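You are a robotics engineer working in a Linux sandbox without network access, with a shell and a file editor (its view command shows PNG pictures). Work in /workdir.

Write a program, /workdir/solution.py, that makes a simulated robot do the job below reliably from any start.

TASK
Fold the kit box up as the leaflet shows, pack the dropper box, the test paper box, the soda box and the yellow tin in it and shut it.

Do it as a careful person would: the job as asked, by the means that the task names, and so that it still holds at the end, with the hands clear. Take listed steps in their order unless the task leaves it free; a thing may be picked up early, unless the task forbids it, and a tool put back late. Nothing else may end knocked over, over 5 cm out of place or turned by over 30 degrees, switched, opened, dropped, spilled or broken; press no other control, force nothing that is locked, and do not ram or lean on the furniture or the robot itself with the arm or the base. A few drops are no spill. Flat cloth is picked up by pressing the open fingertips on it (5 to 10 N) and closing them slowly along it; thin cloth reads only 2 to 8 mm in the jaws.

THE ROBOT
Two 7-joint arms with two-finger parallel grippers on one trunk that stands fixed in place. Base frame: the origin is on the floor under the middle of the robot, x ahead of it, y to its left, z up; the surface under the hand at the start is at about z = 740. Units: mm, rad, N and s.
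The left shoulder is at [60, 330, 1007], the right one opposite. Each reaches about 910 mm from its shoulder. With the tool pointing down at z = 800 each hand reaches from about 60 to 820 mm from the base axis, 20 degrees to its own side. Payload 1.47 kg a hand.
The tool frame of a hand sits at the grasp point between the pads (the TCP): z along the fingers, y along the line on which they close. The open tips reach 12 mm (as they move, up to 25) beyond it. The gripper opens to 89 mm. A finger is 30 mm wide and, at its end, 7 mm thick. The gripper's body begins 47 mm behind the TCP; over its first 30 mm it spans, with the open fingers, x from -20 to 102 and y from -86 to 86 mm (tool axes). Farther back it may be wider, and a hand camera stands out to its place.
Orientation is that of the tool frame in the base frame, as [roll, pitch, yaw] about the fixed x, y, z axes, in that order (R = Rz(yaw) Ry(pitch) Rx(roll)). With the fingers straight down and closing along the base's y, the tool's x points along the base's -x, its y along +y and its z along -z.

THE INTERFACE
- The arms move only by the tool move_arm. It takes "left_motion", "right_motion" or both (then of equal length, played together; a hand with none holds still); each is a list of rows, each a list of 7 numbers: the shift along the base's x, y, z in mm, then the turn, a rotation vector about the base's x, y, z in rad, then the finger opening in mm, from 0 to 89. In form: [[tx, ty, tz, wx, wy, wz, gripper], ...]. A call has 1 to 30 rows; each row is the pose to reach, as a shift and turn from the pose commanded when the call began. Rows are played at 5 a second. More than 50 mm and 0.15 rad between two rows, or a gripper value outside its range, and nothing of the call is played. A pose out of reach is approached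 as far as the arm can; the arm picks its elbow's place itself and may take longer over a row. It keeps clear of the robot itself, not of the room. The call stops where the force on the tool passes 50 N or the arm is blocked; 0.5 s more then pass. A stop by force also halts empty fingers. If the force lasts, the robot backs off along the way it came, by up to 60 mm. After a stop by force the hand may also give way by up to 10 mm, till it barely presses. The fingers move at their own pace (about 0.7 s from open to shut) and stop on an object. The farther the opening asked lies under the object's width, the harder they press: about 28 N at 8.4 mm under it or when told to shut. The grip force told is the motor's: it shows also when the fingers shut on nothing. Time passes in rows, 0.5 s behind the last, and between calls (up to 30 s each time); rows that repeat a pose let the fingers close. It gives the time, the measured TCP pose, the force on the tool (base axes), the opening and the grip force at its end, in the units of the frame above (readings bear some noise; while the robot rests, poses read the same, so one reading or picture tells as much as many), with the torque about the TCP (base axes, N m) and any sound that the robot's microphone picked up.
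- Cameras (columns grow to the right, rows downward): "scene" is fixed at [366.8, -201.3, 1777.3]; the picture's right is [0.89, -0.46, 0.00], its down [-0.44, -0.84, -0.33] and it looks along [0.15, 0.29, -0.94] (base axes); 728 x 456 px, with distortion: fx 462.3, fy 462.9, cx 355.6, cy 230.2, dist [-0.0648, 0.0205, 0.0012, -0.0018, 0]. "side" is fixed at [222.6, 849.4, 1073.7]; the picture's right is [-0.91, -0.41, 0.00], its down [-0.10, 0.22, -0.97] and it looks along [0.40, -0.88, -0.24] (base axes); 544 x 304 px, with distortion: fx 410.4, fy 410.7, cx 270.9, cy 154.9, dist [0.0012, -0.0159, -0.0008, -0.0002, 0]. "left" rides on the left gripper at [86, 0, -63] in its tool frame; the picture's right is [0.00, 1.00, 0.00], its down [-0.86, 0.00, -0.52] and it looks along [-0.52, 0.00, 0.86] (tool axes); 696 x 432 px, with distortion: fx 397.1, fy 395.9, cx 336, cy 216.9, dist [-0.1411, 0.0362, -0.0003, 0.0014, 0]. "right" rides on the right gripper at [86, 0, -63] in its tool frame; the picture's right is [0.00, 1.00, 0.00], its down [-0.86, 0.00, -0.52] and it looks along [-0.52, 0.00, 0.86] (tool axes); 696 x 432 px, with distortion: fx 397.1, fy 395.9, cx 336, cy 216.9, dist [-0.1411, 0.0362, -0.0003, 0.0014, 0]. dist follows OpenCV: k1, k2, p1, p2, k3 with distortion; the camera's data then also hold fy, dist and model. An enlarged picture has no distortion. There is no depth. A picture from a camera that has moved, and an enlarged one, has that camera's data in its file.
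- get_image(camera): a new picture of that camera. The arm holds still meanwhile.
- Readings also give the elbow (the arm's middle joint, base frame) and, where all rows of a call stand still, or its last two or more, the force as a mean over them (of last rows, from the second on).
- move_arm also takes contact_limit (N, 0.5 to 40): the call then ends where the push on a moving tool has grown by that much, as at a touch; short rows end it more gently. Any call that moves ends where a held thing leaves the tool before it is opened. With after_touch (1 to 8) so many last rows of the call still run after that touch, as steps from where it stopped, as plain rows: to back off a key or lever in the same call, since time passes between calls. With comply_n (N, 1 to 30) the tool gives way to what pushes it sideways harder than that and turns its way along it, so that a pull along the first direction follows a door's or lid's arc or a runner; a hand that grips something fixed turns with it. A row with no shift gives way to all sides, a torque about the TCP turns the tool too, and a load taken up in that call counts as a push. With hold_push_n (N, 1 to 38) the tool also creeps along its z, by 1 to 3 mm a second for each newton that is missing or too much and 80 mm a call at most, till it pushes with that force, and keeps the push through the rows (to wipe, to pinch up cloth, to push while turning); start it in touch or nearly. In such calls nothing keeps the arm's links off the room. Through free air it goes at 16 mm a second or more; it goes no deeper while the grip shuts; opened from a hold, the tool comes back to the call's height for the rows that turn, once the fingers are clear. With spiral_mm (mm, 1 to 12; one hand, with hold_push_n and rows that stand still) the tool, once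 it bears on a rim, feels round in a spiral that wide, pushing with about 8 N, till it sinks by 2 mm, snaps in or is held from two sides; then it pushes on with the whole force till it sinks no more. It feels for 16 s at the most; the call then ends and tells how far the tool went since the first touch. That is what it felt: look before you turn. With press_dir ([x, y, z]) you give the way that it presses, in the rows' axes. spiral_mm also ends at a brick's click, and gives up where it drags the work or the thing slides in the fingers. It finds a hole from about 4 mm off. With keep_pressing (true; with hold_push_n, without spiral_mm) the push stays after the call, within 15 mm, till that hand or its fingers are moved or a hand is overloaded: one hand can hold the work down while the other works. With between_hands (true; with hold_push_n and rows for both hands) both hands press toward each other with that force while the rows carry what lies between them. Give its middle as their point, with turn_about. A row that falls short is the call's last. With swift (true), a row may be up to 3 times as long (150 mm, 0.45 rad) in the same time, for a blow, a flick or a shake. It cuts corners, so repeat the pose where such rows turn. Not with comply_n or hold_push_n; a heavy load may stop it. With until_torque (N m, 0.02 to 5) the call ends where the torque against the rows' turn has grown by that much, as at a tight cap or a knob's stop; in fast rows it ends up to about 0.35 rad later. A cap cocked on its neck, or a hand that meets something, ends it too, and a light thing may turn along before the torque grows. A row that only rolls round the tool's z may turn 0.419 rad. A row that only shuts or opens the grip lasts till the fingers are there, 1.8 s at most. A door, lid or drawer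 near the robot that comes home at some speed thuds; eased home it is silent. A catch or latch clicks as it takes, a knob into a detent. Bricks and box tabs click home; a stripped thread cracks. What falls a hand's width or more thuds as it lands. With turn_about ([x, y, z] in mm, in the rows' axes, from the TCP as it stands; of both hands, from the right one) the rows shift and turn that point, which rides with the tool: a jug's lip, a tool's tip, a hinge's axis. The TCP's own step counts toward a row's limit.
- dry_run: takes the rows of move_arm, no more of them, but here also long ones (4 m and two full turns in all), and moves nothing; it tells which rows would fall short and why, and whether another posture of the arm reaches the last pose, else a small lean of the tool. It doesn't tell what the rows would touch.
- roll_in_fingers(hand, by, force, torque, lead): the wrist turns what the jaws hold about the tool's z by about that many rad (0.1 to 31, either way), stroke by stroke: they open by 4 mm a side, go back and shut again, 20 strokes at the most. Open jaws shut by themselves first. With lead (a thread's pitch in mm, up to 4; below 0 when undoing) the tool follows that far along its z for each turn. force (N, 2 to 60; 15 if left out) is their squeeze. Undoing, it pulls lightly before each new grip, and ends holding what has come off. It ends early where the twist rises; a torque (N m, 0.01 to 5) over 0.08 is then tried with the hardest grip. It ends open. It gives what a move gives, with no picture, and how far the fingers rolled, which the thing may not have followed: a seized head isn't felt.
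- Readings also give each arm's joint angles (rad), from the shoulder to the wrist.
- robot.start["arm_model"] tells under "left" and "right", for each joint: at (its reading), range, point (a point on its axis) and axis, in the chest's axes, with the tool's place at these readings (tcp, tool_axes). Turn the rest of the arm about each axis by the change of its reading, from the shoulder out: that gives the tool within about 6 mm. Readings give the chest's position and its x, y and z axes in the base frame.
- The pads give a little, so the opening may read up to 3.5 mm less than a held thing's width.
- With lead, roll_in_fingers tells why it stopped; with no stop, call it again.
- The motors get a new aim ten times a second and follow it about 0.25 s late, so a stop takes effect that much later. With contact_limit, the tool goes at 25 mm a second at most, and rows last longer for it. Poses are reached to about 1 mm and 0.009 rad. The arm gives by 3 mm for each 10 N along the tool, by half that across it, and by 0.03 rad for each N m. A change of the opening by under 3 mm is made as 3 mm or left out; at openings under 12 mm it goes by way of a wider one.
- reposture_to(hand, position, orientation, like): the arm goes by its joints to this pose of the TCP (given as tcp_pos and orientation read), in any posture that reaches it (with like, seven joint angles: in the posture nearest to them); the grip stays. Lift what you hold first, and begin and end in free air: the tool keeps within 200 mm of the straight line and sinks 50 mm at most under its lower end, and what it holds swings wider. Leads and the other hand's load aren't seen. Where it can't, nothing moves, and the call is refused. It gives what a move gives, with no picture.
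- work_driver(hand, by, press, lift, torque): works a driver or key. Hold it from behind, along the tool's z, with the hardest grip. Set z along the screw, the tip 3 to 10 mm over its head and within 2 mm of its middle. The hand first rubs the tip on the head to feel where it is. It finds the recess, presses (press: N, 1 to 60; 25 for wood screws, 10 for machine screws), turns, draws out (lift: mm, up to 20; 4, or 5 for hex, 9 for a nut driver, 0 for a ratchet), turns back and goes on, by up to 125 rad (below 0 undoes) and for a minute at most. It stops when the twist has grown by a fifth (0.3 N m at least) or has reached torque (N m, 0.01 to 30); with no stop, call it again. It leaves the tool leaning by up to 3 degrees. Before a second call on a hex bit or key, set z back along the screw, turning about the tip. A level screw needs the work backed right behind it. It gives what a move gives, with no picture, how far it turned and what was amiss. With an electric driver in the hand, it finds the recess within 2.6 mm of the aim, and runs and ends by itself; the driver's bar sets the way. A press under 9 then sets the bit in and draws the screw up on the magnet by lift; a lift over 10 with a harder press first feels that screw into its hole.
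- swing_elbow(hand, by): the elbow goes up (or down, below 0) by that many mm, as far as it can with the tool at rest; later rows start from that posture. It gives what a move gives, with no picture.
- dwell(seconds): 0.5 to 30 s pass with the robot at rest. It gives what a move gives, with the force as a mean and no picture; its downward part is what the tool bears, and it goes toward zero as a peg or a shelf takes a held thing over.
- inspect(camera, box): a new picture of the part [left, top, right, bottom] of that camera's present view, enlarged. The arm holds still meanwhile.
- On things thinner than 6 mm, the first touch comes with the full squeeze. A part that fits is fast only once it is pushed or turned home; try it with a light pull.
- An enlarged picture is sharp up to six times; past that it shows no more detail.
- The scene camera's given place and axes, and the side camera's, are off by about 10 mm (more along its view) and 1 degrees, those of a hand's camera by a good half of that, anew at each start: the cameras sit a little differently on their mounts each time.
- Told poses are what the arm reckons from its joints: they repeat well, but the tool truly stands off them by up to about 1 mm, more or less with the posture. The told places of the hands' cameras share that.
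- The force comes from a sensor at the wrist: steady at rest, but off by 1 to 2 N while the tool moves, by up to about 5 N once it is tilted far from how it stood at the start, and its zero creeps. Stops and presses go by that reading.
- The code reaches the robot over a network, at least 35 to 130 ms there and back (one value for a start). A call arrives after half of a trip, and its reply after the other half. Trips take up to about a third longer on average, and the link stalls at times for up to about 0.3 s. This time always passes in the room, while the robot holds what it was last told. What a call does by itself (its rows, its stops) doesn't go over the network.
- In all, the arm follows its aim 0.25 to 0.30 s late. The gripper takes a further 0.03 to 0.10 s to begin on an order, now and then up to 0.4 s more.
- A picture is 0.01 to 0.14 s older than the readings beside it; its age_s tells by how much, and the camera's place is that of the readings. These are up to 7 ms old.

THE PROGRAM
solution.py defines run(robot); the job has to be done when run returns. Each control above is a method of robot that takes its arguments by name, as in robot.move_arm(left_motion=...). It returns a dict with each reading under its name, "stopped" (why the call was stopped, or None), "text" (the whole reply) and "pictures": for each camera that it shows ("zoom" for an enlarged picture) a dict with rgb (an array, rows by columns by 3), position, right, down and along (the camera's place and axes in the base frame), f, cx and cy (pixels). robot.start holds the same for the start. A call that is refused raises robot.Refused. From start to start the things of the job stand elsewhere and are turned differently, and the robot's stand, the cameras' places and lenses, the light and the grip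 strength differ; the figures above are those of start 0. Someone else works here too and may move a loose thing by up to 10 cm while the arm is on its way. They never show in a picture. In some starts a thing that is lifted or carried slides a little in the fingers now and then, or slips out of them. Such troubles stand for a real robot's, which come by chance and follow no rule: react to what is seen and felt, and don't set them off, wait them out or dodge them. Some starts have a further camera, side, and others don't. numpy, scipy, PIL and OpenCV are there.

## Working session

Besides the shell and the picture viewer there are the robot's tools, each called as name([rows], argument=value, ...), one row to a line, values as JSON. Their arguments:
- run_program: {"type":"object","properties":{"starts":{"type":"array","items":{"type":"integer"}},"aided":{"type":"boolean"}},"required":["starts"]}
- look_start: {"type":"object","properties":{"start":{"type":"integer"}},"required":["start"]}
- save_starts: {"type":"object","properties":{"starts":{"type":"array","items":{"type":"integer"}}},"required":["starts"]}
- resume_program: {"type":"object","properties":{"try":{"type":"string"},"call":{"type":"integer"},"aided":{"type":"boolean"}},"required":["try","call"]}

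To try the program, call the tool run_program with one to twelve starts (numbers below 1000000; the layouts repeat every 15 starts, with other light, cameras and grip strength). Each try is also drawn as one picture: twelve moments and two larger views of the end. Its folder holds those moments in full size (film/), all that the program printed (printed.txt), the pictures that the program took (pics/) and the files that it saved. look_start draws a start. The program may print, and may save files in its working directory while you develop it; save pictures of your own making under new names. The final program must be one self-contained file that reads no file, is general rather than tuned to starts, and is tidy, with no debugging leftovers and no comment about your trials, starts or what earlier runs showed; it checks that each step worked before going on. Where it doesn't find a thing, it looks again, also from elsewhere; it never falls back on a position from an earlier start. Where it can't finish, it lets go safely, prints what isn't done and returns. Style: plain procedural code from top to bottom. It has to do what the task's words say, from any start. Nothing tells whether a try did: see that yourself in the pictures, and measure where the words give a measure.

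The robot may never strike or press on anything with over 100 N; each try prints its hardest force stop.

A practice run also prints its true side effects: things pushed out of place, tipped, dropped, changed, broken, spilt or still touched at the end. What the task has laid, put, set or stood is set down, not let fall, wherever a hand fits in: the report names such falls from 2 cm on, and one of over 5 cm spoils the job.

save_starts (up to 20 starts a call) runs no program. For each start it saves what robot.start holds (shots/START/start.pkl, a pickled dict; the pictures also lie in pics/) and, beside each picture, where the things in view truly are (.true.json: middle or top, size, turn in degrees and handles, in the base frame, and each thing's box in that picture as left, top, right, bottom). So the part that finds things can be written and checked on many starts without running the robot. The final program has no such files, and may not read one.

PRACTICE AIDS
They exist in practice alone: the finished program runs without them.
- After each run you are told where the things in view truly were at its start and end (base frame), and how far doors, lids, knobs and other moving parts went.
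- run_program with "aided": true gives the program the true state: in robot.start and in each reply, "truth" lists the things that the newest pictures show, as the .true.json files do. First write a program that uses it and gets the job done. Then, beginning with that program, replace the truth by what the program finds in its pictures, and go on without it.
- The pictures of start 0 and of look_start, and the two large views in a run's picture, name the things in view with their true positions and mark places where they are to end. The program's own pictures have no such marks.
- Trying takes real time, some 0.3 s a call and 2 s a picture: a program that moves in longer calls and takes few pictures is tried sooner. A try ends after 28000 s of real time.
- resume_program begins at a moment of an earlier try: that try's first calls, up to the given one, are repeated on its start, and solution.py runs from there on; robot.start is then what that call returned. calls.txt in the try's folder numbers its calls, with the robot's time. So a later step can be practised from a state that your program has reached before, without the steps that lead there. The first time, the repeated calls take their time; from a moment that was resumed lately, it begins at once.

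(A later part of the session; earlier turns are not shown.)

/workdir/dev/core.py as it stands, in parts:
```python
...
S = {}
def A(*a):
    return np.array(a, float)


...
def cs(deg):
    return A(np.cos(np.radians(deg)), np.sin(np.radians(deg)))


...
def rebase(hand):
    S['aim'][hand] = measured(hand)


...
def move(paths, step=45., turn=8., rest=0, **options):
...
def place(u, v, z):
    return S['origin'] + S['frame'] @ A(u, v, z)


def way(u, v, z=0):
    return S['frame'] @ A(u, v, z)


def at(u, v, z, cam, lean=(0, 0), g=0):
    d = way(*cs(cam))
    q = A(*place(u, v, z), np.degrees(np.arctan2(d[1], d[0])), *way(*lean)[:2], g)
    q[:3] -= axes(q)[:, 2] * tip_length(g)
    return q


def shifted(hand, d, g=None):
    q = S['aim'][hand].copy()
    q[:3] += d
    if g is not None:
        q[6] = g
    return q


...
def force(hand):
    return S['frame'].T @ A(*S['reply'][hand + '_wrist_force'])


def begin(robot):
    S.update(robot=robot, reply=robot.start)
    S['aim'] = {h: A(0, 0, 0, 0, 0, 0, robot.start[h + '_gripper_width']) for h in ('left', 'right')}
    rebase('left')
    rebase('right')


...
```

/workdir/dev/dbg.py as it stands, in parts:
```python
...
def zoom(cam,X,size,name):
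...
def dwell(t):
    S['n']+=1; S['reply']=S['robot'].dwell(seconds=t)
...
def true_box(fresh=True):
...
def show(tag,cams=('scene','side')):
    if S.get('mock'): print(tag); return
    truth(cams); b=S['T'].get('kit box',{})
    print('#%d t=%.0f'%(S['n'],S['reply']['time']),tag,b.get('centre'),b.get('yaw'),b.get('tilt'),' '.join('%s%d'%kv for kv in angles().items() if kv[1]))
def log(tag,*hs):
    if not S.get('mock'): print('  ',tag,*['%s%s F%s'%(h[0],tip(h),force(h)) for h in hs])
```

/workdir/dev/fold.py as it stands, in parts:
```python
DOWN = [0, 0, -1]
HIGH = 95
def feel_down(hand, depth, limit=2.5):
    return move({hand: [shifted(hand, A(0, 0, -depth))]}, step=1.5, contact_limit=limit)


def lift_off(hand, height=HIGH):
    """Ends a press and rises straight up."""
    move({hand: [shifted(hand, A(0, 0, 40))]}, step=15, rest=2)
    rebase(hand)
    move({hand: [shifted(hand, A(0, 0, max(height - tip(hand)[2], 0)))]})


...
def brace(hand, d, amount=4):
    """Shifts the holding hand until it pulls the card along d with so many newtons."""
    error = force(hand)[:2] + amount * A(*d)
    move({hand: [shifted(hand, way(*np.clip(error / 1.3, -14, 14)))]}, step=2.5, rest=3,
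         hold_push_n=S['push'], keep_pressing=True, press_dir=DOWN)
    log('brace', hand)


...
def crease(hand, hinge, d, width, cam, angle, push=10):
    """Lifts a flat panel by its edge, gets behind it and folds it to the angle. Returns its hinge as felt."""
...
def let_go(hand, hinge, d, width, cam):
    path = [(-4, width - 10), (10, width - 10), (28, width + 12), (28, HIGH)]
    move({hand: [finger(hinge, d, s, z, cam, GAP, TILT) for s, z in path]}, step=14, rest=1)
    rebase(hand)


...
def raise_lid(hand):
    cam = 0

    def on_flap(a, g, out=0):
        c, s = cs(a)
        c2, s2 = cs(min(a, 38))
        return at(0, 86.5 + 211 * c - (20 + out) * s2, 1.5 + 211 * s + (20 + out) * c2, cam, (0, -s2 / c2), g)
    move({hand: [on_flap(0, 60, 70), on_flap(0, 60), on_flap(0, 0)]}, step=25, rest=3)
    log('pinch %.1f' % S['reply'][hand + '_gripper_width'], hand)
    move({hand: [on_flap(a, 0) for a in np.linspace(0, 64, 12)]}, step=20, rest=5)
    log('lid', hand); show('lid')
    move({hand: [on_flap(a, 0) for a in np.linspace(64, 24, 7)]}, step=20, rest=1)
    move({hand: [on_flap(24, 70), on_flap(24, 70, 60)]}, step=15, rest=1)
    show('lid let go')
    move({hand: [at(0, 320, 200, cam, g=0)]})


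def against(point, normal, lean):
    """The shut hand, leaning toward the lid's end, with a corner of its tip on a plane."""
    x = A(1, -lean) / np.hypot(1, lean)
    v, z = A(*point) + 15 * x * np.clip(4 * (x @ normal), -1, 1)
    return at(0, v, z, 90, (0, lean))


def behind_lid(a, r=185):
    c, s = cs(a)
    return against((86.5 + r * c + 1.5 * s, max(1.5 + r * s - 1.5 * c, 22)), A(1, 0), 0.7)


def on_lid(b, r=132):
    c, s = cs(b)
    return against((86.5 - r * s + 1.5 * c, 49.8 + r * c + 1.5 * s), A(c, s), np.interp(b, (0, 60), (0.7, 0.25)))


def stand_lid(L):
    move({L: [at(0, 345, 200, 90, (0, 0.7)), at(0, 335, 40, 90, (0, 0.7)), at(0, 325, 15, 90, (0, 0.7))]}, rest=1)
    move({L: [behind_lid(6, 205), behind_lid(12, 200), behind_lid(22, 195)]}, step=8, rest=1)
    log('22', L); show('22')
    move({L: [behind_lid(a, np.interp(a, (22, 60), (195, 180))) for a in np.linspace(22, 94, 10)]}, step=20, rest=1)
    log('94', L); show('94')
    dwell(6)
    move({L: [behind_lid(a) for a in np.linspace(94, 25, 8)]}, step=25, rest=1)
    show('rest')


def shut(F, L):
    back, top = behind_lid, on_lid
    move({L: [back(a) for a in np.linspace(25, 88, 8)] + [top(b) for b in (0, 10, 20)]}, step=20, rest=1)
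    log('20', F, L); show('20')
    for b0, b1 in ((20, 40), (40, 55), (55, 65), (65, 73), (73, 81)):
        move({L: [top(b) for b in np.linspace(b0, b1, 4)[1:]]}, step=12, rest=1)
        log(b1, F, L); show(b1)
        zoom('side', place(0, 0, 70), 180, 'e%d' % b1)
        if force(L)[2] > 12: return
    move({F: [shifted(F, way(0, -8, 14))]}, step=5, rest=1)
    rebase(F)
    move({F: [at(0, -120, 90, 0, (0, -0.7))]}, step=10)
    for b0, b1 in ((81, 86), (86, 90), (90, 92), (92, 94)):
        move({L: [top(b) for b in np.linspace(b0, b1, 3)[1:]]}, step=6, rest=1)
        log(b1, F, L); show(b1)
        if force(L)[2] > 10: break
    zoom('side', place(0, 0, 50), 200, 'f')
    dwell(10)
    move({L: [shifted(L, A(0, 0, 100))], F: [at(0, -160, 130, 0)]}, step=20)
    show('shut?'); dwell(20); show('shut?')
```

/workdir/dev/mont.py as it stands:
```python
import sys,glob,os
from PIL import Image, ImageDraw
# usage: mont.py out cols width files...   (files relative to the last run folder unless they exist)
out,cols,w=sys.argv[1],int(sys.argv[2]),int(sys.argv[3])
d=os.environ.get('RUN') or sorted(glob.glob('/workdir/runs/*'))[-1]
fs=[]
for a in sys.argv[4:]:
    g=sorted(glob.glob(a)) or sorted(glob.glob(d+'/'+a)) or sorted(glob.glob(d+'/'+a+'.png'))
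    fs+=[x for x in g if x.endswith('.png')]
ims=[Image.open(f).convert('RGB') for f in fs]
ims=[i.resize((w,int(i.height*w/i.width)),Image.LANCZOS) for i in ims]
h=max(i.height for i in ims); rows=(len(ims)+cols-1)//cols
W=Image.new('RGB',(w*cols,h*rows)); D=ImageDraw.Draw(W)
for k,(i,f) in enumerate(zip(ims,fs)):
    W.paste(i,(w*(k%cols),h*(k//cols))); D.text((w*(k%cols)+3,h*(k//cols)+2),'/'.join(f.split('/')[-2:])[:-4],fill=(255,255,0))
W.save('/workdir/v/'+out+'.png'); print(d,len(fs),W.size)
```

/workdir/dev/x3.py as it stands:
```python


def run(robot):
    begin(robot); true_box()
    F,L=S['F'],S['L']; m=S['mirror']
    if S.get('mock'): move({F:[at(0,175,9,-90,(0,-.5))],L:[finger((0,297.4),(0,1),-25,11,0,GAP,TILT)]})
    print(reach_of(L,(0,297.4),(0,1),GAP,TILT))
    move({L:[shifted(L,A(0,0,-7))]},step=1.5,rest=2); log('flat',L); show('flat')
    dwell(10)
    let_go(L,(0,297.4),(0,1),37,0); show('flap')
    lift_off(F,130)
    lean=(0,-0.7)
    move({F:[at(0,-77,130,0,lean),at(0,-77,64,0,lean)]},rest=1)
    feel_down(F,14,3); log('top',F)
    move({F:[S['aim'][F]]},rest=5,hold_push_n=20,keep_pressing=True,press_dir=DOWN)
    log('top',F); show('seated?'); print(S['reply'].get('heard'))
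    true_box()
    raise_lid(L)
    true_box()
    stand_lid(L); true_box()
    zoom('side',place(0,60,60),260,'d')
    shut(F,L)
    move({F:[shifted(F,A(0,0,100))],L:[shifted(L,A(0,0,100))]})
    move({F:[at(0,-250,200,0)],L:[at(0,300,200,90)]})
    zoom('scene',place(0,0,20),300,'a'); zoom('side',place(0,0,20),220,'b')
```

```bash
cd /workdir; head -24 runs/025_start5/printed.txt | cut -c1-170; python dev/mont.py m 2 640 d e40 e55 e65 e73 e81 f b
```

```text
[-23.8  11.3]
   #3 right joints allow a turn about the tool's z of: [3.491, -3.84]
   flat r[  0.7 247.9   8. ] F[-0.8  1.2  5.1]
#5 t=340 flat [604.0, 73.0, 742.0] -179.0 0 sR89 sL89 bR88 WT77 IW102 FL172 wR63 wL63
#9 t=354 flap [604.0, 73.0, 742.0] -179.0 0 sR89 sL89 bR88 bL85 WT77 IW102 FL103 wR63 wL63
   #10 left joints allow a turn about the tool's z of: [5.585, -1.571]
   #10 SHORT left 25.5
   top l[  0.  -77.4  55. ] F[-0.8 -0.5  0.1]
   #14 heard: click, click
   top l[  1.4 -75.8  52. ] F[-7.4 -0.6 19.5]
#16 t=365 seated? [600.0, 73.0, 741.0] -180.0 0 sR89 sL89 fR90 fL90 FW90 WT85 IW94 FL103 wL63
click, click
   pinch 2.9 r[  0.4 297.3  20.9] F[-0.4 -0.8  0.2]
   lid r[ -0.2 166.9 205.8] F[0.3 0.9 0.8]
#22 t=375 lid [601.0, 73.0, 742.0] 180.0 0 sR89 sL89 fR90 fL90 FW90 WT90 IW89 LID12 FL62 wR63
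#26 t=381 lid let go [602.0, 74.0, 741.0] 180.0 0 sR89 sL89 fR90 fL90 FW90 WT91 IW88 FL91 wR63
   22 r[  0.3 280.6  64.1] F[-0.6  0.4 -0.1]
#33 t=392 22 [602.0, 74.0, 741.0] 180.0 0 sL89 fR90 fL90 FW90 WT92 IW88 FL91 wR63 wL63
   94 r[  0.1  87.6 172.4] F[-0.4  1.   0.4]
#36 t=397 94 [602.0, 74.0, 742.0] 180.0 1 sL89 fR90 fL90 FW90 WT92 IW87 LID9 FL91 wR63 wL63
#40 t=408 rest [602.0, 74.0, 741.0] 180.0 0 sR90 sL90 fR90 fL90 FW90 WT92 IW87 FL91 wR63
   20 l[  4.8 -75.6  51.5] F[-1.7 -0.3 19.3] r[  0.1  56.3 166.7] F[-1.1  1.   0.9]
#47 t=413 20 [603.0, 74.0, 742.0] 180.0 0 sR90 sL90 fR90 fL90 FW90 WT92 IW87 LID19 FL91 wR63
   40 l[  4.9 -75.6  51.5] F[-1.4  0.1 19.3] r[ -0.1  17.  145.2] F[-0.7  0.7  0.8]
/workdir/runs/025_start5 8 (1280, 1444)
```

View /workdir/v/m.png

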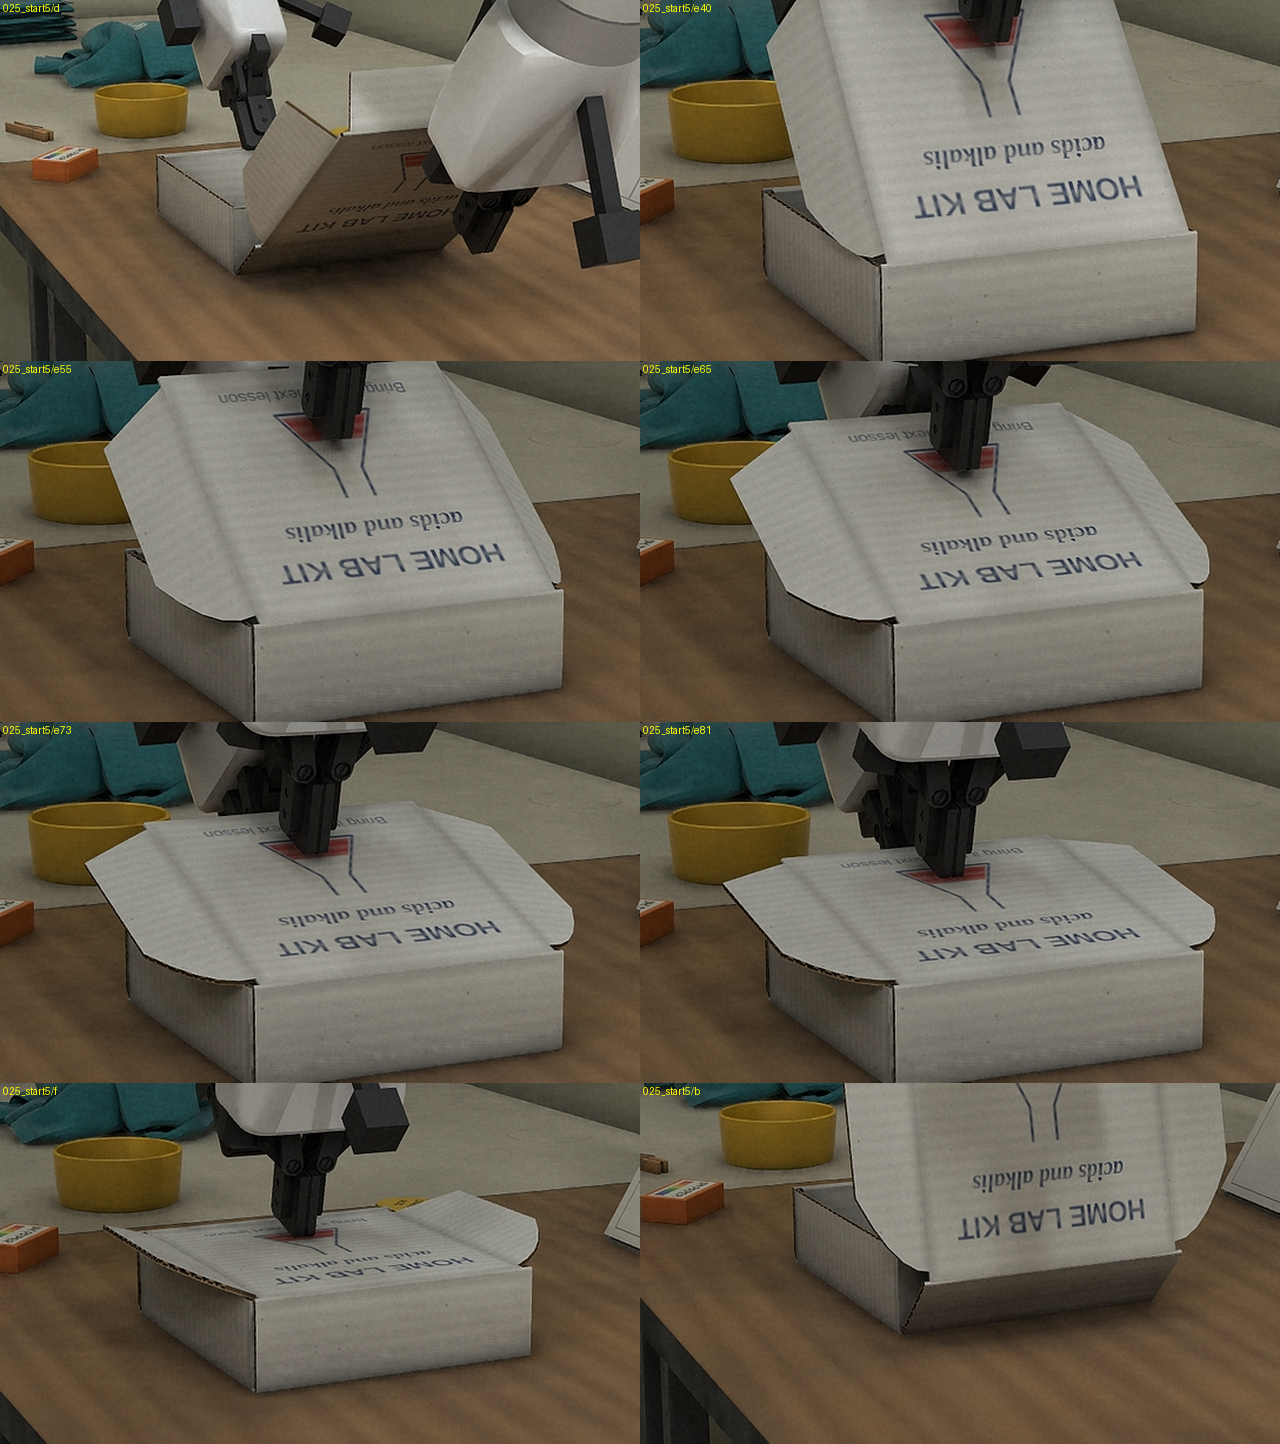

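```bash
cd /workdir
sed -n '160,182p' runs/023_start5/calls.txt | tr '\n' ';'; sed -n '60,72p' <(tail -n +228 runs/025_start5/calls.txt) | tr '\n' ';'
```

```text
160 236.6 s move_arm;161 239.6 s move_arm;162 242.8 s move_arm;163 244.7 s move_arm;164 246.4 s move_arm;165 248.2 s move_arm;166 248.3 s get_image;167 248.4 s get_image;168 250.5 s move_arm;169 252.5 s move_arm;170 254.5 s move_arm;171 255.9 s move_arm;172 257.6 s move_arm;173 259.2 s move_arm;174 261.1 s move_arm;175 262.7 s move_arm;176 262.8 s get_image;177 262.9 s get_image;178 264.4 s move_arm;179 268.4 s move_arm;180 269.7 s move_arm;181 269.8 s get_image;182 269.9 s get_image;287 421.5 s move_arm;288 421.6 s get_image;289 421.7 s get_image;290 421.8 s inspect;291 423.4 s move_arm;292 423.5 s get_image;293 423.6 s get_image;294 423.7 s inspect;295 425.1 s move_arm;296 426.9 s move_arm;297 428.4 s move_arm;298 428.5 s get_image;299 428.6 s get_image;
```

```bash
cd /workdir && python - <<'E'
s=open('dev/fold.py').read()
s=s.replace("c2, s2 = cs(min(a, 38))","c2, s2 = cs(min(a, 48))").replace("np.linspace(0, 64, 12)","np.linspace(0, 58, 12)").replace("np.linspace(64, 24, 7)","np.linspace(58, 24, 7)")
a=s.index("    for b0, b1 in ((20, 40), (40, 55), (55, 65), (65, 73)")
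s=s[:a]+'''    for b0, b1 in ((20, 40), (40, 50), (50, 60)):
        move({L: [top(b) for b in np.linspace(b0, b1, 4)[1:]]}, step=8, rest=1)
        log(b1, F, L); show(b1)
        zoom('side', place(0, 0, 70), 180, 'e%d' % b1)
        if force(L)[2] > 12: return
    move({F: [shifted(F, way(0, -20, 35))]}, step=8, rest=2)
    log('F off', F)
    rebase(F)
    move({F: [at(0, -125, 66, 0, (0, -0.7)), at(0, -112, 30, 0, (0, -0.7))]}, step=10)
    for b0, b1 in ((60, 70), (70, 76), (76, 81), (81, 86), (86, 90), (90, 92), (92, 94)):
        move({L: [top(b) for b in np.linspace(b0, b1, 3)[1:]]}, step=6, rest=1)
        log(b1, F, L); show(b1)
        if force(L)[2] > 10: break
    zoom('side', place(0, 0, 50), 200, 'f')
    dwell(10)
    move({L: [shifted(L, A(0, 0, 100))], F: [at(0, -160, 130, 0)]}, step=10)
    show('shut?'); dwell(20); show('shut?')
'''
open('dev/fold.py','w').write(s)
open('dev/x3.py','w').write('''

def run(robot):
    begin(robot); true_box()
    F,L=S['F'],S['L']; m=S['mirror']; S['push']=27
    if S.get('mock'): move({F:[at(0,175,9,-90,(0,-.5))],L:[at(0,300,95,90)]})
    for side in (1,-1):
        if side<0: brace(F,(side,0)); true_box()
        h=crease(L,(77*side,245),(side,0),38.7,90,155); dwell(6)
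        let_go(L,h,(side,0),38.7,90); show('wing')
    brace(F,(0,1)); true_box()
    move({L:[at(0,340,HIGH,45)]})
    h=crease(L,(0,297.4),(0,1),37,0,178); dwell(8)
    let_go(L,h,(0,1),37,0); show('flap')
    lift_off(F,130); true_box()
    lean=(0,-0.7)
    move({F:[at(0,-77,130,0,lean),at(0,-77,64,0,lean)]},rest=1)
    feel_down(F,14,3); log('top',F)
    move({F:[S['aim'][F]]},rest=5,hold_push_n=20,keep_pressing=True,press_dir=DOWN)
    log('top',F); show('seated?')
    true_box()
    raise_lid(L)
    true_box()
    stand_lid(L); true_box()
    shut(F,L)
    move({F:[shifted(F,A(0,0,100))],L:[shifted(L,A(0,0,100))]})
    move({F:[at(0,-250,200,0)],L:[at(0,300,200,90)]})
    zoom('scene',place(0,0,20),300,'a'); zoom('side',place(0,0,20),220,'b')
''')
E
cat dev/core.py dev/dbg.py dev/fold.py dev/x3.py > solution.py; python dev/mock.py 610 -1 | grep call
```

```text
    call 12 CLEAR 11 (l44 r44 row22)
    call 13 CLEAR 11 (l44 r44 row0)
    call 14 CLEAR 19 (l44 r44 row0)
    call 25 CLEAR 9 (l44 r44 row22)
    call 26 CLEAR 9 (l44 r44 row0)
    call 27 CLEAR 16 (l44 r44 row0)
    call 39 CLEAR 19 (l0 r31 row21)
    call 40 CLEAR 19 (l0 r31 row0)
    call 69 CLEAR 16 (l18 r44 row10)
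    call 70 CLEAR 16 (l18 r44 row0)
time 214.59999999999843 calls 71
```

resume_program(try="023_start5", call=165, aided=true)

```text
start 5: the program ran to its end; ended at 471 s after 144 calls; force stops 0; side effects: none; picture: runs/026_start5/film.png
truly, at the start (base frame, mm): kit box middle [631.0, 114.0, 741.0], turned -177.0 degrees; dropper box middle [666.0, -342.0, 750.0], turned -174.0 degrees; kit box inside top [631.0, 112.0, 743.0], turned -177.0 degrees; test paper box middle [488.0, 331.0, 749.0], turned -132.0 degrees; soda box middle [462.0, -425.0, 750.0], turned -86.0 degrees; yellow tin middle [768.0, 315.0, 749.0], turned -132.0 degrees; kit box right front ear middle [520.0, 221.0, 741.0], turned to -0.0 degrees (shut 90.0, open 0.0); kit box right side middle [525.0, 109.0, 741.0], turned to 0.0 degrees (shut 90.0, open 0.0); kit box right lid wing middle [545.0, -110.0, 741.0], turned to 0.0 degrees (shut 90.0, open 0.0); kit box front wall middle [625.0, 224.0, 741.0], turned to -0.0 degrees (shut 90.0, open 0.0); kit box right back ear middle [530.0, -1.0, 741.0], turned to 0.0 degrees (shut 90.0, open 0.0); kit box wall top middle [624.0, 252.0, 741.0], turned to -0.0 degrees (shut 90.0, open 0.0); kit box inner wall middle [623.0, 279.0, 741.0], turned to 0.0 degrees (shut 90.0, open 0.0); kit box lid flap middle [646.0, -203.0, 741.0], turned to 0.0 degrees (shut 90.0, open 0.0); kit box lid middle [641.0, -102.0, 741.0], turned to 0.0 degrees (shut 90.0, open 0.0); kit box back wall middle [636.0, 3.0, 741.0], turned to -0.0 degrees (shut 90.0, open 0.0)
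truly, at the end (base frame, mm): kit box middle [602.0, 100.0, 741.0], turned -178.0 degrees; dropper box middle [666.0, -342.0, 750.0], turned -174.0 degrees; kit box inside top [602.0, 98.0, 743.0], turned -178.0 degrees; test paper box middle [488.0, 331.0, 749.0], turned -132.0 degrees; soda box middle [462.0, -425.0, 750.0], turned -86.0 degrees; yellow tin middle [768.0, 315.0, 749.0], turned -132.0 degrees; kit box wall top middle [599.0, 184.0, 789.0], turned to 93.1 degrees (shut 90.0, open 0.0); kit box lid flap middle [605.0, -1.0, 942.0], turned to 84.7 degrees (shut 90.0, open 0.0); kit box lid middle [605.0, -20.0, 858.0], turned to 42.3 degrees (shut 90.0, open 0.0); kit box front wall middle [599.0, 187.0, 766.0], turned to 89.4 degrees (shut 90.0, open 0.0); kit box inner wall middle [599.0, 180.0, 765.0], turned to 86.0 degrees (shut 90.0, open 0.0); kit box left front ear middle [651.0, 185.0, 766.0], turned to 89.6 degrees (shut 90.0, open 0.0); kit box right front ear middle [547.0, 182.0, 766.0], turned to 89.6 degrees (shut 90.0, open 0.0); kit box right lid wing middle [528.0, -4.0, 862.0], turned to 90.1 degrees (shut 90.0, open 0.0); kit box left lid wing middle [681.0, 1.0, 862.0], turned to 91.1 degrees (shut 90.0, open 0.0); peg pot middle [610.0, 491.0, 760.0], turned -90.0 degrees
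truly, parts that move: kit box right front ear turns from 90 (shut) to 0 (open) degrees: -0 at the start, -0 to 106.6 on the way, 89.6 at the end; kit box right side turns from 90 (shut) to 0 (open) degrees: 0 at the start, 0 to 90.1 on the way, 89.6 at the end; kit box right lid wing turns from 90 (shut) to 0 (open) degrees: 0 at the start, 0 to 152.9 on the way, 90.1 at the end; kit box front wall turns from 90 (shut) to 0 (open) degrees: -0 at the start, -0 to 91 on the way, 89.4 at the end; kit box right back ear turns from 90 (shut) to 0 (open) degrees: 0 at the start, -1 to 150.9 on the way, 87.8 at the end; kit box wall top turns from 90 (shut) to 0 (open) degrees: -0 at the start, -0 to 97.1 on the way, 93.1 at the end; kit box inner wall turns from 90 (shut) to 0 (open) degrees: 0 at the start, 0 to 108.8 on the way, 86 at the end; kit box lid flap turns from 90 (shut) to 0 (open) degrees: 0 at the start, 0 to 172 on the way, 84.7 at the end
2. ] F[-7.2 -0.5 19.5]
#75 t=367 seated? [600.0, 73.0, 741.0] 180.0 0 sR89 sL89 fR90 fL90 FW90 WT90 IW90 FL103 wL92
   pinch 2.9 r[  0.1 297.1  20.9] F[-0.7 -0.7  0.3]
   lid r[ -0.6 184.3 193.4] F[1.3 0.9 0.8]
#81 t=374 lid [602.0, 73.0, 742.0] 179.0 1 sL89 fR90 fL90 FW90 WT91 IW88 LID14 FL77 wR90 wL92
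#85 t=380 lid let go [602.0, 73.0, 741.0] 180.0 0 sR90 sL90 fR90 fL90 FW90 WT92 IW87 LID-1 FL90 wR90
   22 r[ -0.3 281.1  65.1] F[-0.4  0.4  0.4]
#92 t=391 22 [603.0, 73.0, 742.0] 180.0 0 sL90 fR90 fL90 FW90 WT92 IW87 LID2 FL90 wR90 wL92
   94 r[ -0.5  88.4 172.8] F[-0.4  0.9  0.3]
#95 t=396 94 [603.0, 73.0, 743.0] 180.0 1 sL90 fR90 fL90 FW90 WT93 IW86 LID10 FL90 wR90 wL92
#99 t=407 rest [603.0, 73.0, 741.0] 180.0 0 sL90 fR90 fL90 FW90 WT93 IW86 FL90 wR90 wL92
   20 l[  0.6 -76.4  51.4] F[-2.1 -0.1 19.5] r[ -0.1  56.7 168.2] F[-0.7  1.1  0.3]
#104 t=412 20 [603.0, 74.0, 742.0] 180.0 1 sR90 sL90 fR90 fL90 FW90 WT93 IW86 LID18 FL90 wR90
   40 l[  0.6 -76.3  51.4] F[-1.6  0.1 19.3] r[ -0.5  16.6 146.8] F[-0.9  0.6  0.7]
#107 t=414 40 [603.0, 74.0, 742.0] 180.0 0 sR90 sL90 fR90 fL90 FW90 WT93 IW86 LID39 FL90 wR90
   50 l[  0.6 -76.1  51.4] F[-1.5  0.4 19.4] r[ -0.4   1.5 132. ] F[0.  0.5 0.9]
#112 t=416 50 [603.0, 74.0, 742.0] 180.0 0 sL90 fR90 fL90 FW90 WT93 IW86 LID48 FL90 wR90 wL92
   60 l[  0.6 -76.1  51.4] F[-1.5  0.5 19.5] r[  0.3 -12.2 114.3] F[-0.2  0.8  1.3]
#116 t=418 60 [603.0, 74.0, 741.0] 180.0 0 sL90 fR90 fL90 FW90 WT93 IW86 LID59 FL90 wR90 wL92
   #118 SHORT left 17.2
   F off l[ -4.7 -96.4  72.5] F[-0.7 -0.2 -0.5]
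   70 l[  -0.1 -112.9   30.7] F[-0.7 -0.4 -0.4] r[ -0.2 -30.7  95.7] F[-0.6 -0.1  1.2]
#122 t=425 70 [599.0, 92.0, 741.0] 180.0 0 sL90 fR90 fL90 FW89 WT93 IW86 LID66 FL90 wR90 wL92
   76 l[  -0.1 -112.7   30.7] F[-0.8 -0.5 -0.6] r[  0.1 -41.   84.2] F[-0.2  0.2  1.2]
#125 t=427 76 [599.0, 91.0, 741.0] 180.0 0 sL90 fR90 fL90 FW89 WT93 IW86 LID73 FL90 wR90 wL92
   81 l[   0.3 -114.2   30.9] F[ 0.2 -2.5 -0.7] r[  1.6 -46.8  79.7] F[-3.   4.6  9. ]
#128 t=429 81 [601.0, 93.0, 741.0] -179.0 0 sL90 fR90 fL90 FW90 WT93 IW86 LID75 FL90 wR90 wL92
   #129 SHORT right 17.6
   86 l[   1.  -116.3   31.4] F[ 0.1 -5.6 -0.2] r[  4.5 -51.1  79.6] F[-4.   9.  20.3]
#131 t=430 86 [604.0, 96.0, 741.0] -178.0 0 sL90 fR91 fL91 FW90 WT93 IW86 LID75 FL90 wR90 wL92
#136 t=445 shut? [602.0, 100.0, 741.0] -178.0 0 sR90 sL90 fR90 fL90 FW89 WT93 IW86 LID59 wR90 wL91
#139 t=466 shut? [602.0, 100.0, 741.0] -178.0 0 sR90 sL90 fR90 fL90 FW89 WT93 IW86 LID59 wR90 wL91
```

```bash
cd /workdir; grep -v "lift \|table\|over" runs/026_start5/printed.txt | head -18 | cut -c1-170; python dev/mont.py m 2 640 e50 e60 f b
```

```text
   #3 right joints allow a turn about the tool's z of: [1.571, -4.887]
#12 t=263 lifted [606.0, 71.0, 742.0] 179.0 0 sR89 sL89 bR88 bL85 IW102 wL21
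#17 t=271 held [607.0, 71.0, 742.0] 179.0 0 sR89 sL89 bR88 bL85 IW102 wL154
#21 t=282 wing [607.0, 71.0, 742.0] 179.0 0 sR89 sL89 bR88 bL85 IW102 wL92
   #22 left joints allow a turn about the tool's z of: [5.585, -1.571]
   brace l[ -2.2 174.5   9.6] F[ 4.2  2.5 27.8]
#34 t=298 lifted [604.0, 73.0, 742.0] -179.0 0 sR89 sL89 bR88 bL85 IW102 wR17 wL92
#39 t=307 held [604.0, 73.0, 742.0] -179.0 0 sR89 sL89 bR88 bL85 IW102 wR152 wL92
#43 t=316 wing [604.0, 73.0, 742.0] -179.0 0 sR89 sL89 bR88 bL85 IW102 wR90 wL92
   brace l[  1.2 173.5   9.2] F[-2.1 -4.7 27.2]
#57 t=335 lifted [604.0, 73.0, 742.0] -179.0 0 sR89 sL89 bR88 bL85 IW102 FL21 wR90 wL92
#62 t=343 held [604.0, 73.0, 742.0] -179.0 0 sR89 sL89 bR88 bL85 WT77 IW102 FL172 wR90 wL92
#66 t=355 flap [604.0, 72.0, 742.0] -179.0 0 sR89 sL89 bR88 bL85 WT77 IW102 FL103 wR90 wL92
   #67 SHORT left 25.9
   top l[ -0.  -76.7  54.7] F[-0.6 -0.2  0. ]
   #73 heard: click, click
   top l[  1.6 -75.7  52. ] F[-7.2 -0.5 19.5]
#75 t=367 seated? [600.0, 73.0, 741.0] 180.0 0 sR89 sL89 fR90 fL90 FW90 WT90 IW90 FL103 wL92
/workdir/runs/026_start5 4 (1280, 722)
```

View /workdir/v/m.png

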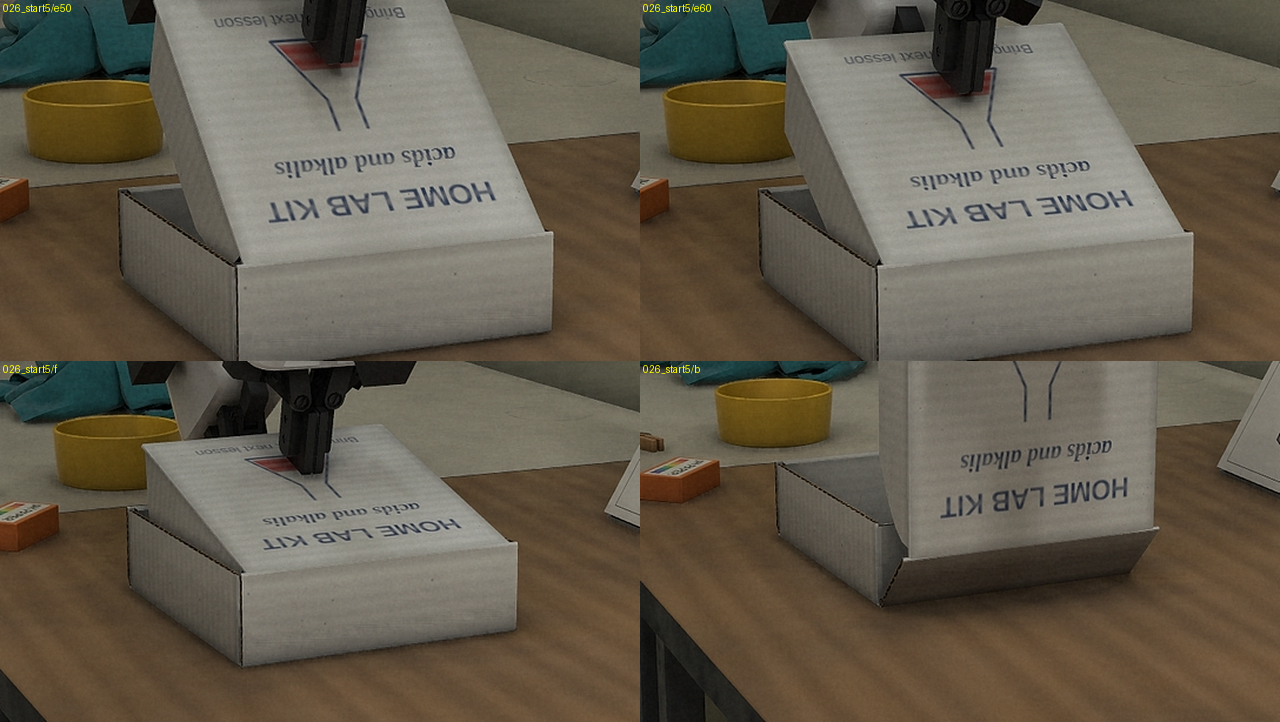

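```bash
cd /workdir
python - <<'E'
s=open('dev/fold.py').read()
s=s.replace("""    def on_flap(a, g, out=0):
        c, s = cs(a)
        c2, s2 = cs(min(a, 48))""","""    def on_flap(a, g, out=0, tilt=None):
        c, s = cs(a)
        c2, s2 = cs(min(a, 48) if tilt is None else tilt)""")
s=s.replace("""    move({hand: [on_flap(a, 0) for a in np.linspace(58, 24, 7)]}, step=20, rest=1)
    move({hand: [on_flap(24, 70), on_flap(24, 70, 60)]}, step=15, rest=1)""","""    move({hand: [on_flap(a, 0, 0, 48) for a in np.linspace(58, 20, 7)]}, step=20, rest=1)
    show('tipped')
    move({hand: [on_flap(20, 70, 0, 48), on_flap(20, 70, 0, 48), on_flap(20, 70, 10, 38), on_flap(20, 70, 70, 25)]}, step=15, rest=1)""")
s=s.replace("""    move({F: [shifted(F, way(0, -20, 35))]}, step=8, rest=2)
    log('F off', F)
    rebase(F)""","""    move({F: [shifted(F, way(0, 0, 24))]}, step=8, rest=2)
    log('F off', F)
    rebase(F)""")
open('dev/fold.py','w').write(s)
open('dev/x3.py','w').write('''

def run(robot):
    begin(robot); true_box()
    F,L=S['F'],S['L']; m=S['mirror']; S['push']=27
    if S.get('mock'): move({F:[at(0,-76,52,0,(0,-.7))],L:[at(0,300,95,0)]})
    raise_lid(L)
    true_box()
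    stand_lid(L); true_box()
    shut(F,L)
    move({F:[shifted(F,A(0,0,100))],L:[shifted(L,A(0,0,100))]})
    move({F:[at(0,-250,200,0)],L:[at(0,300,200,90)]})
    zoom('scene',place(0,0,20),300,'a'); zoom('side',place(0,0,20),220,'b')
''')
E
cat dev/core.py dev/dbg.py dev/fold.py dev/x3.py > solution.py; python dev/mock.py 610 -1 | grep call; sed -n '236,243p' runs/026_start5/calls.txt
```

```text
    call 24 CLEAR 16 (l18 r44 row10)
    call 25 CLEAR 16 (l18 r44 row0)
time 101.60000000000026 calls 26
236 362.8 s move_arm
237 365.2 s move_arm
238 367.0 s move_arm
239 367.1 s get_image
240 367.2 s get_image
241 367.4 s get_image
242 367.5 s get_image
243 369.7 s move_arm
```

resume_program(try="026_start5", call=240, aided=true)

```text
start 5: the program ran to its end; ended at 475 s after 80 calls; force stops 0; side effects: none; picture: runs/027_start5/film.png
truly, at the start (base frame, mm): kit box middle [631.0, 114.0, 741.0], turned -177.0 degrees; dropper box middle [666.0, -342.0, 750.0], turned -174.0 degrees; kit box inside top [631.0, 112.0, 743.0], turned -177.0 degrees; test paper box middle [488.0, 331.0, 749.0], turned -132.0 degrees; soda box middle [462.0, -425.0, 750.0], turned -86.0 degrees; yellow tin middle [768.0, 315.0, 749.0], turned -132.0 degrees; kit box right front ear middle [520.0, 221.0, 741.0], turned to -0.0 degrees (shut 90.0, open 0.0); kit box right side middle [525.0, 109.0, 741.0], turned to 0.0 degrees (shut 90.0, open 0.0); kit box right lid wing middle [545.0, -110.0, 741.0], turned to 0.0 degrees (shut 90.0, open 0.0); kit box front wall middle [625.0, 224.0, 741.0], turned to -0.0 degrees (shut 90.0, open 0.0); kit box right back ear middle [530.0, -1.0, 741.0], turned to 0.0 degrees (shut 90.0, open 0.0); kit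 box wall top middle [624.0, 252.0, 741.0], turned to -0.0 degrees (shut 90.0, open 0.0); kit box inner wall middle [623.0, 279.0, 741.0], turned to 0.0 degrees (shut 90.0, open 0.0); kit box lid flap middle [646.0, -203.0, 741.0], turned to 0.0 degrees (shut 90.0, open 0.0); kit box lid middle [641.0, -102.0, 741.0], turned to 0.0 degrees (shut 90.0, open 0.0); kit box back wall middle [636.0, 3.0, 741.0], turned to -0.0 degrees (shut 90.0, open 0.0)
truly, at the end (base frame, mm): kit box middle [601.0, 91.0, 741.0], turned -180.0 degrees; dropper box middle [666.0, -342.0, 750.0], turned -174.0 degrees; kit box inside top [601.0, 89.0, 743.0], turned -180.0 degrees; test paper box middle [488.0, 331.0, 749.0], turned -132.0 degrees; soda box middle [462.0, -425.0, 750.0], turned -86.0 degrees; yellow tin middle [768.0, 315.0, 749.0], turned -132.0 degrees; kit box wall top middle [601.0, 174.0, 789.0], turned to 94.0 degrees (shut 90.0, open 0.0); kit box front wall middle [601.0, 178.0, 766.0], turned to 89.4 degrees (shut 90.0, open 0.0); kit box lid middle [602.0, -2.0, 857.0], turned to 55.9 degrees (shut 90.0, open 0.0); kit box inner wall middle [601.0, 171.0, 765.0], turned to 85.1 degrees (shut 90.0, open 0.0); kit box lid flap middle [602.0, 38.0, 925.0], turned to 102.8 degrees (shut 90.0, open 0.0); peg pot middle [610.0, 491.0, 760.0], turned -90.0 degrees; kit box right lid wing middle [525.0, 16.0, 855.0], turned to 90.0 degrees (shut 90.0, open 0.0); kit box left lid wing middle [678.0, 17.0, 855.0], turned to 91.2 degrees (shut 90.0, open 0.0); kit box back wall middle [602.0, -11.0, 760.0], turned to 50.9 degrees (shut 90.0, open 0.0); clothes peg middle [495.0, 506.0, 745.0], turned -70.0 degrees
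truly, parts that move: kit box right front ear turns from 90 (shut) to 0 (open) degrees: -0 at the start, -0 to 89.6 on the way, 89.6 at the end; kit box right side turns from 90 (shut) to 0 (open) degrees: 0 at the start, 0 to 89.7 on the way, 89.7 at the end; kit box right lid wing turns from 90 (shut) to 0 (open) degrees: 0 at the start, 0 to 152.9 on the way, 90 at the end; kit box front wall turns from 90 (shut) to 0 (open) degrees: -0 at the start, -0 to 90 on the way, 89.4 at the end; kit box right back ear turns from 90 (shut) to 0 (open) degrees: 0 at the start, 0 to 90 on the way, 88 at the end; kit box wall top turns from 90 (shut) to 0 (open) degrees: -0 at the start, -0 to 94.1 on the way, 94 at the end; kit box inner wall turns from 90 (shut) to 0 (open) degrees: 0 at the start, 0 to 101.9 on the way, 85.1 at the end; kit box lid flap turns from 90 (shut) to 0 (open) degrees: 0 at the start, 0 to 172 on the way, 102.8 at the end
BW86 LID10 FL103 wR90 wL92
#26 t=406 rest [603.0, 73.0, 741.0] 180.0 0 sR90 sL90 bR88 bL86 WT93 IW86 FL103 wR90 wL92
   20 l[  1.2 -76.1  51.4] F[-1.9 -0.4 19.6] r[  0.3  56.2 167.2] F[0.3 0.9 0.8]
#31 t=411 20 [603.0, 74.0, 742.0] 180.0 0 sR90 sL90 bR90 bL90 WT94 IW86 BW90 LID19 FL103 wR90 wL92
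   40 l[  1.2 -76.   51.3] F[-1.6 -0.1 19.4] r[  0.1  16.6 146.2] F[-0.6  0.8  0.9]
#34 t=414 40 [603.0, 74.0, 742.0] 180.0 0 sR90 sL90 bR90 bL90 WT94 IW86 BW90 LID39 FL103 wR90 wL92
   50 l[  1.2 -76.   51.4] F[-1.5  0.  19.4] r[ -0.3   0.1 131.2] F[-0.6  0.5  1.1]
#39 t=416 50 [603.0, 74.0, 742.0] 180.0 0 sR90 bR90 bL90 FW90 WT94 IW86 BW90 LID49 FL103 wR90 wL92
   60 l[  1.2 -75.8  51.3] F[-1.5  0.  19.5] r[  0.1 -12.3 113.7] F[-0.3  0.   1.3]
#43 t=417 60 [603.0, 74.0, 741.0] 180.0 0 sR90 bR90 bL90 FW90 WT94 IW86 BW90 LID59 FL103 wR90 wL92
   #45 left joints allow a turn about the tool's z of: [2.618, -3.665]
   #45 SHORT left 14.4
   F off l[ -3.3 -76.9  61.6] F[-0.5 -0.3 -0.5]
   70 l[  -0.5 -112.3   30.2] F[-0.7 -0.2 -0.3] r[  0.6 -31.5  94.8] F[-0.1 -0.1  0.9]
#49 t=424 70 [602.0, 89.0, 741.0] -180.0 0 sR90 bR90 bL90 FW89 WT94 IW85 BW90 LID67 FL103 wR90 wL92
   76 l[  -0.4 -112.6   30.3] F[-0.7 -0.8 -0.2] r[  0.5 -41.5  83.4] F[-0.5  0.6  0.9]
#52 t=426 76 [601.0, 91.0, 741.0] -180.0 0 sR90 bR90 bL90 FW89 WT94 IW85 BW90 LID73 FL103 wR90 wL92
   81 l[  -0.5 -112.4   30.2] F[-0.9 -0.5 -0.2] r[  0.2 -48.7  73.3] F[-0.1  0.5  1. ]
#55 t=428 81 [601.0, 91.0, 741.0] -180.0 0 sR90 sL90 bL90 FW89 WT94 IW85 BW90 LID79 FL103 wR90 wL92
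   86 l[  -0.5 -112.5   30.3] F[-0.7 -0.8 -0.4] r[  0.6 -55.6  63.8] F[0.  0.1 1.1]
#58 t=429 86 [601.0, 91.0, 741.0] -180.0 0 sR90 sL90 bL90 FW89 WT94 IW85 BW90 LID85 FL103 wR90 wL92
   90 l[  -0.5 -112.3   30.2] F[-0.9 -0.3 -0.4] r[  0.6 -59.6  55.1] F[-0.4  0.1  0.7]
#61 t=431 90 [601.0, 91.0, 741.0] -180.0 0 sR90 sL90 bL90 FW89 WT94 IW85 BW90 LID90 FL103 wR90 wL92
   92 l[  -0.5 -112.3   30.2] F[-0.8 -0.3 -0.5] r[ -0.1 -59.9  51.8] F[-0.2  0.1  0.9]
#64 t=433 92 [601.0, 91.0, 741.0] -180.0 0 sR90 sL90 bL90 FW89 WT94 IW85 BW90 LID91 FL103 wR90 wL92
   94 l[  -0.5 -112.5   30.3] F[-0.7 -0.4 -0.4] r[ -0.  -60.   49.5] F[-1.7  1.   4.5]
#67 t=434 94 [601.0, 91.0, 741.0] -180.0 0 sR90 sL90 bL90 FW89 WT94 IW85 BW90 LID92 FL103 wR90 wL92
#72 t=449 shut? [601.0, 91.0, 741.0] -180.0 0 sR90 sL90 bL89 FW89 WT94 IW85 BW82 LID62 FL103 wR90 wL91
#75 t=470 shut? [601.0, 91.0, 741.0] -180.0 0 sR90 sL90 bL89 FW89 WT94 IW85 BW82 LID62 FL103 wR90 wL91
```

```bash
cd /workdir
python - <<'E'
s=open('dev/fold.py').read()
s=s.replace("c2, s2 = cs(min(a, 48) if tilt is None else tilt)","c2, s2 = cs(0)")
s=s.replace("""    move({hand: [on_flap(a, 0, 0, 48) for a in np.linspace(58, 20, 7)]}, step=20, rest=1)
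    show('tipped')
    move({hand: [on_flap(20, 70, 0, 48), on_flap(20, 70, 0, 48), on_flap(20, 70, 10, 38), on_flap(20, 70, 70, 25)]}, step=15, rest=1)""",
"""    move({hand: [on_flap(a, 0) for a in np.linspace(58, 20, 7)]}, step=20, rest=1)
    move({hand: [on_flap(20, 70), on_flap(20, 70), on_flap(20, 70, 70)]}, step=15, rest=1)""")
a=s.index("def on_lid"); b=s.index("def stand_lid")
s=s[:a]+'''def lid_point(b, along, out):
    c, s = cs(b)
    return A(86.5 - along * s + out * c, 49.8 + along * c + out * s)


def on_lid(b, r, out=0):
    lean = np.interp(b, (40, 68), (0.7, 0.33))
    return against(lid_point(b, r, 1.5 + out), A(1, 0), lean)


def on_corner(b, x, y, out=0):
    """The open hand with one fingertip on the lid and the other at x, y from the lid's front edge."""
    rear, front = lid_point(b, 120, 1.5 + out), lid_point(b, 162.6 + x, y + out)
    d = rear - front
    return at(0, *(rear + front) / 2, 0, (0, -d[1] / d[0]), np.linalg.norm(d))


'''+s[b:]
a=s.index("def shut")
s=s[:a]+'''def shut(F, L):
    lean = (0, -0.7)
    move({L: [behind_lid(a) for a in np.linspace(25, 88, 8)] + [on_lid(b, r) for b, r in ((0, 132), (12, 118), (24, 104), (36, 95), (46, 95))]}, step=14, rest=1)
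    log('46', F, L); show('46')
    move({F: [shifted(F, way(0, 0, 24))]}, step=8, rest=2)
    rebase(F)
    move({F: [at(0, -150, 70, 0, lean), at(0, -170, 150, 0, lean)]}, step=25)
    show('F off')
    move({L: [on_lid(b, 95) for b in (52, 58, 63, 68)]}, step=6, rest=1)
    log('68', L); show('68')
    move({F: [on_corner(68, 19, -16, 45), on_corner(68, 19, -16, 10)]}, step=25)
    move({F: [on_corner(70, 19, -16)]}, step=4, rest=1)
    log('A on', F, L); show('A on')
    zoom('side', place(0, 0, 70), 180, 'e1')
    behind = lambda v, z: against((v, z), A(1, 0), 0.7)
    move({L: [behind(50, 110), behind(104, 80), behind(104, 36)]}, step=20)
    move({L: [behind(88.5, 36)]}, step=4, rest=1)
    log('backed', F, L); show('backed')
    move({F: [on_corner(70, *p) for p in ((12, -20), (3, -22), (-7, -21))]}, step=2, rest=2)
    log('tucked', F, L); show('tucked')
    zoom('side', place(0, 0, 70), 180, 'e2')
    move({F: [on_corner(b, -7, -21) for b in (73, 76, 80)]}, step=4, rest=1)
    log('80', F, L); show('80')
    move({F: [on_corner(80, 10, -17), on_corner(80, 28, -12)]}, step=3, rest=2)
    log('open', F, L); show('open')
    move({F: [on_corner(b, 28, -12) for b in (84, 88, 92)]}, step=4, rest=2)
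    log('92', F, L); show('92')
    zoom('side', place(0, 0, 50), 200, 'f')
    dwell(10)
    move({F: [on_corner(92, 28, -12, 90)]}, step=10, rest=1)
    show('F gone')
    move({L: [behind(130, 50), behind(150, 150)]}, step=10)
    show('shut?'); dwell(30); show('shut?'); dwell(30); show('shut?')
'''
open('dev/fold.py','w').write(s)
E
cat dev/core.py dev/dbg.py dev/fold.py dev/x3.py > solution.py; python dev/mock.py 610 -1 | grep call
```

```text
    call 16 CLEAR -30 (l17 r44 row5)
    call 17 CLEAR -20 (l18 r44 row0)
    call 18 CLEAR 16 (l18 r44 row0)
time 150.00000000000026 calls 27
```

```bash
cd /workdir && python - <<'E'
s=open('dev/fold.py').read()
s=s.replace("""    lean = np.interp(b, (40, 68), (0.7, 0.33))
    return against(lid_point(b, r, 1.5 + out), A(1, 0), lean)
""","""    return at(0, *lid_point(b, r, 1.5 + out + 15 * abs(cs(b - 55)[1])), 90, (0, 0.7))
""")
s=s.replace("((0, 132), (12, 118), (24, 104), (36, 95), (46, 95))","((0, 122), (12, 106), (24, 90), (36, 76), (46, 70))").replace("on_lid(b, 95)","on_lid(b, 70)")
s=s.replace("[on_corner(68, 19, -16, 45), on_corner(68, 19, -16, 10)]","[on_corner(68, 19, -16, 40) + A(*way(0, -40), 0, 0, 0, 0), on_corner(68, 19, -16, 22) + A(*way(0, -8), 0, 0, 0, 0), on_corner(68, 19, -16, 8)]")
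s=s.replace("[behind(50, 110), behind(104, 80), behind(104, 36)]","[on_lid(68, 55, 18), behind(104, 80), behind(104, 36)]")
open('dev/fold.py','w').write(s)
E
cat dev/core.py dev/dbg.py dev/fold.py dev/x3.py > solution.py; python dev/mock.py 610 -1 | grep call
```

```text
time 149.60000000000025 calls 27
```

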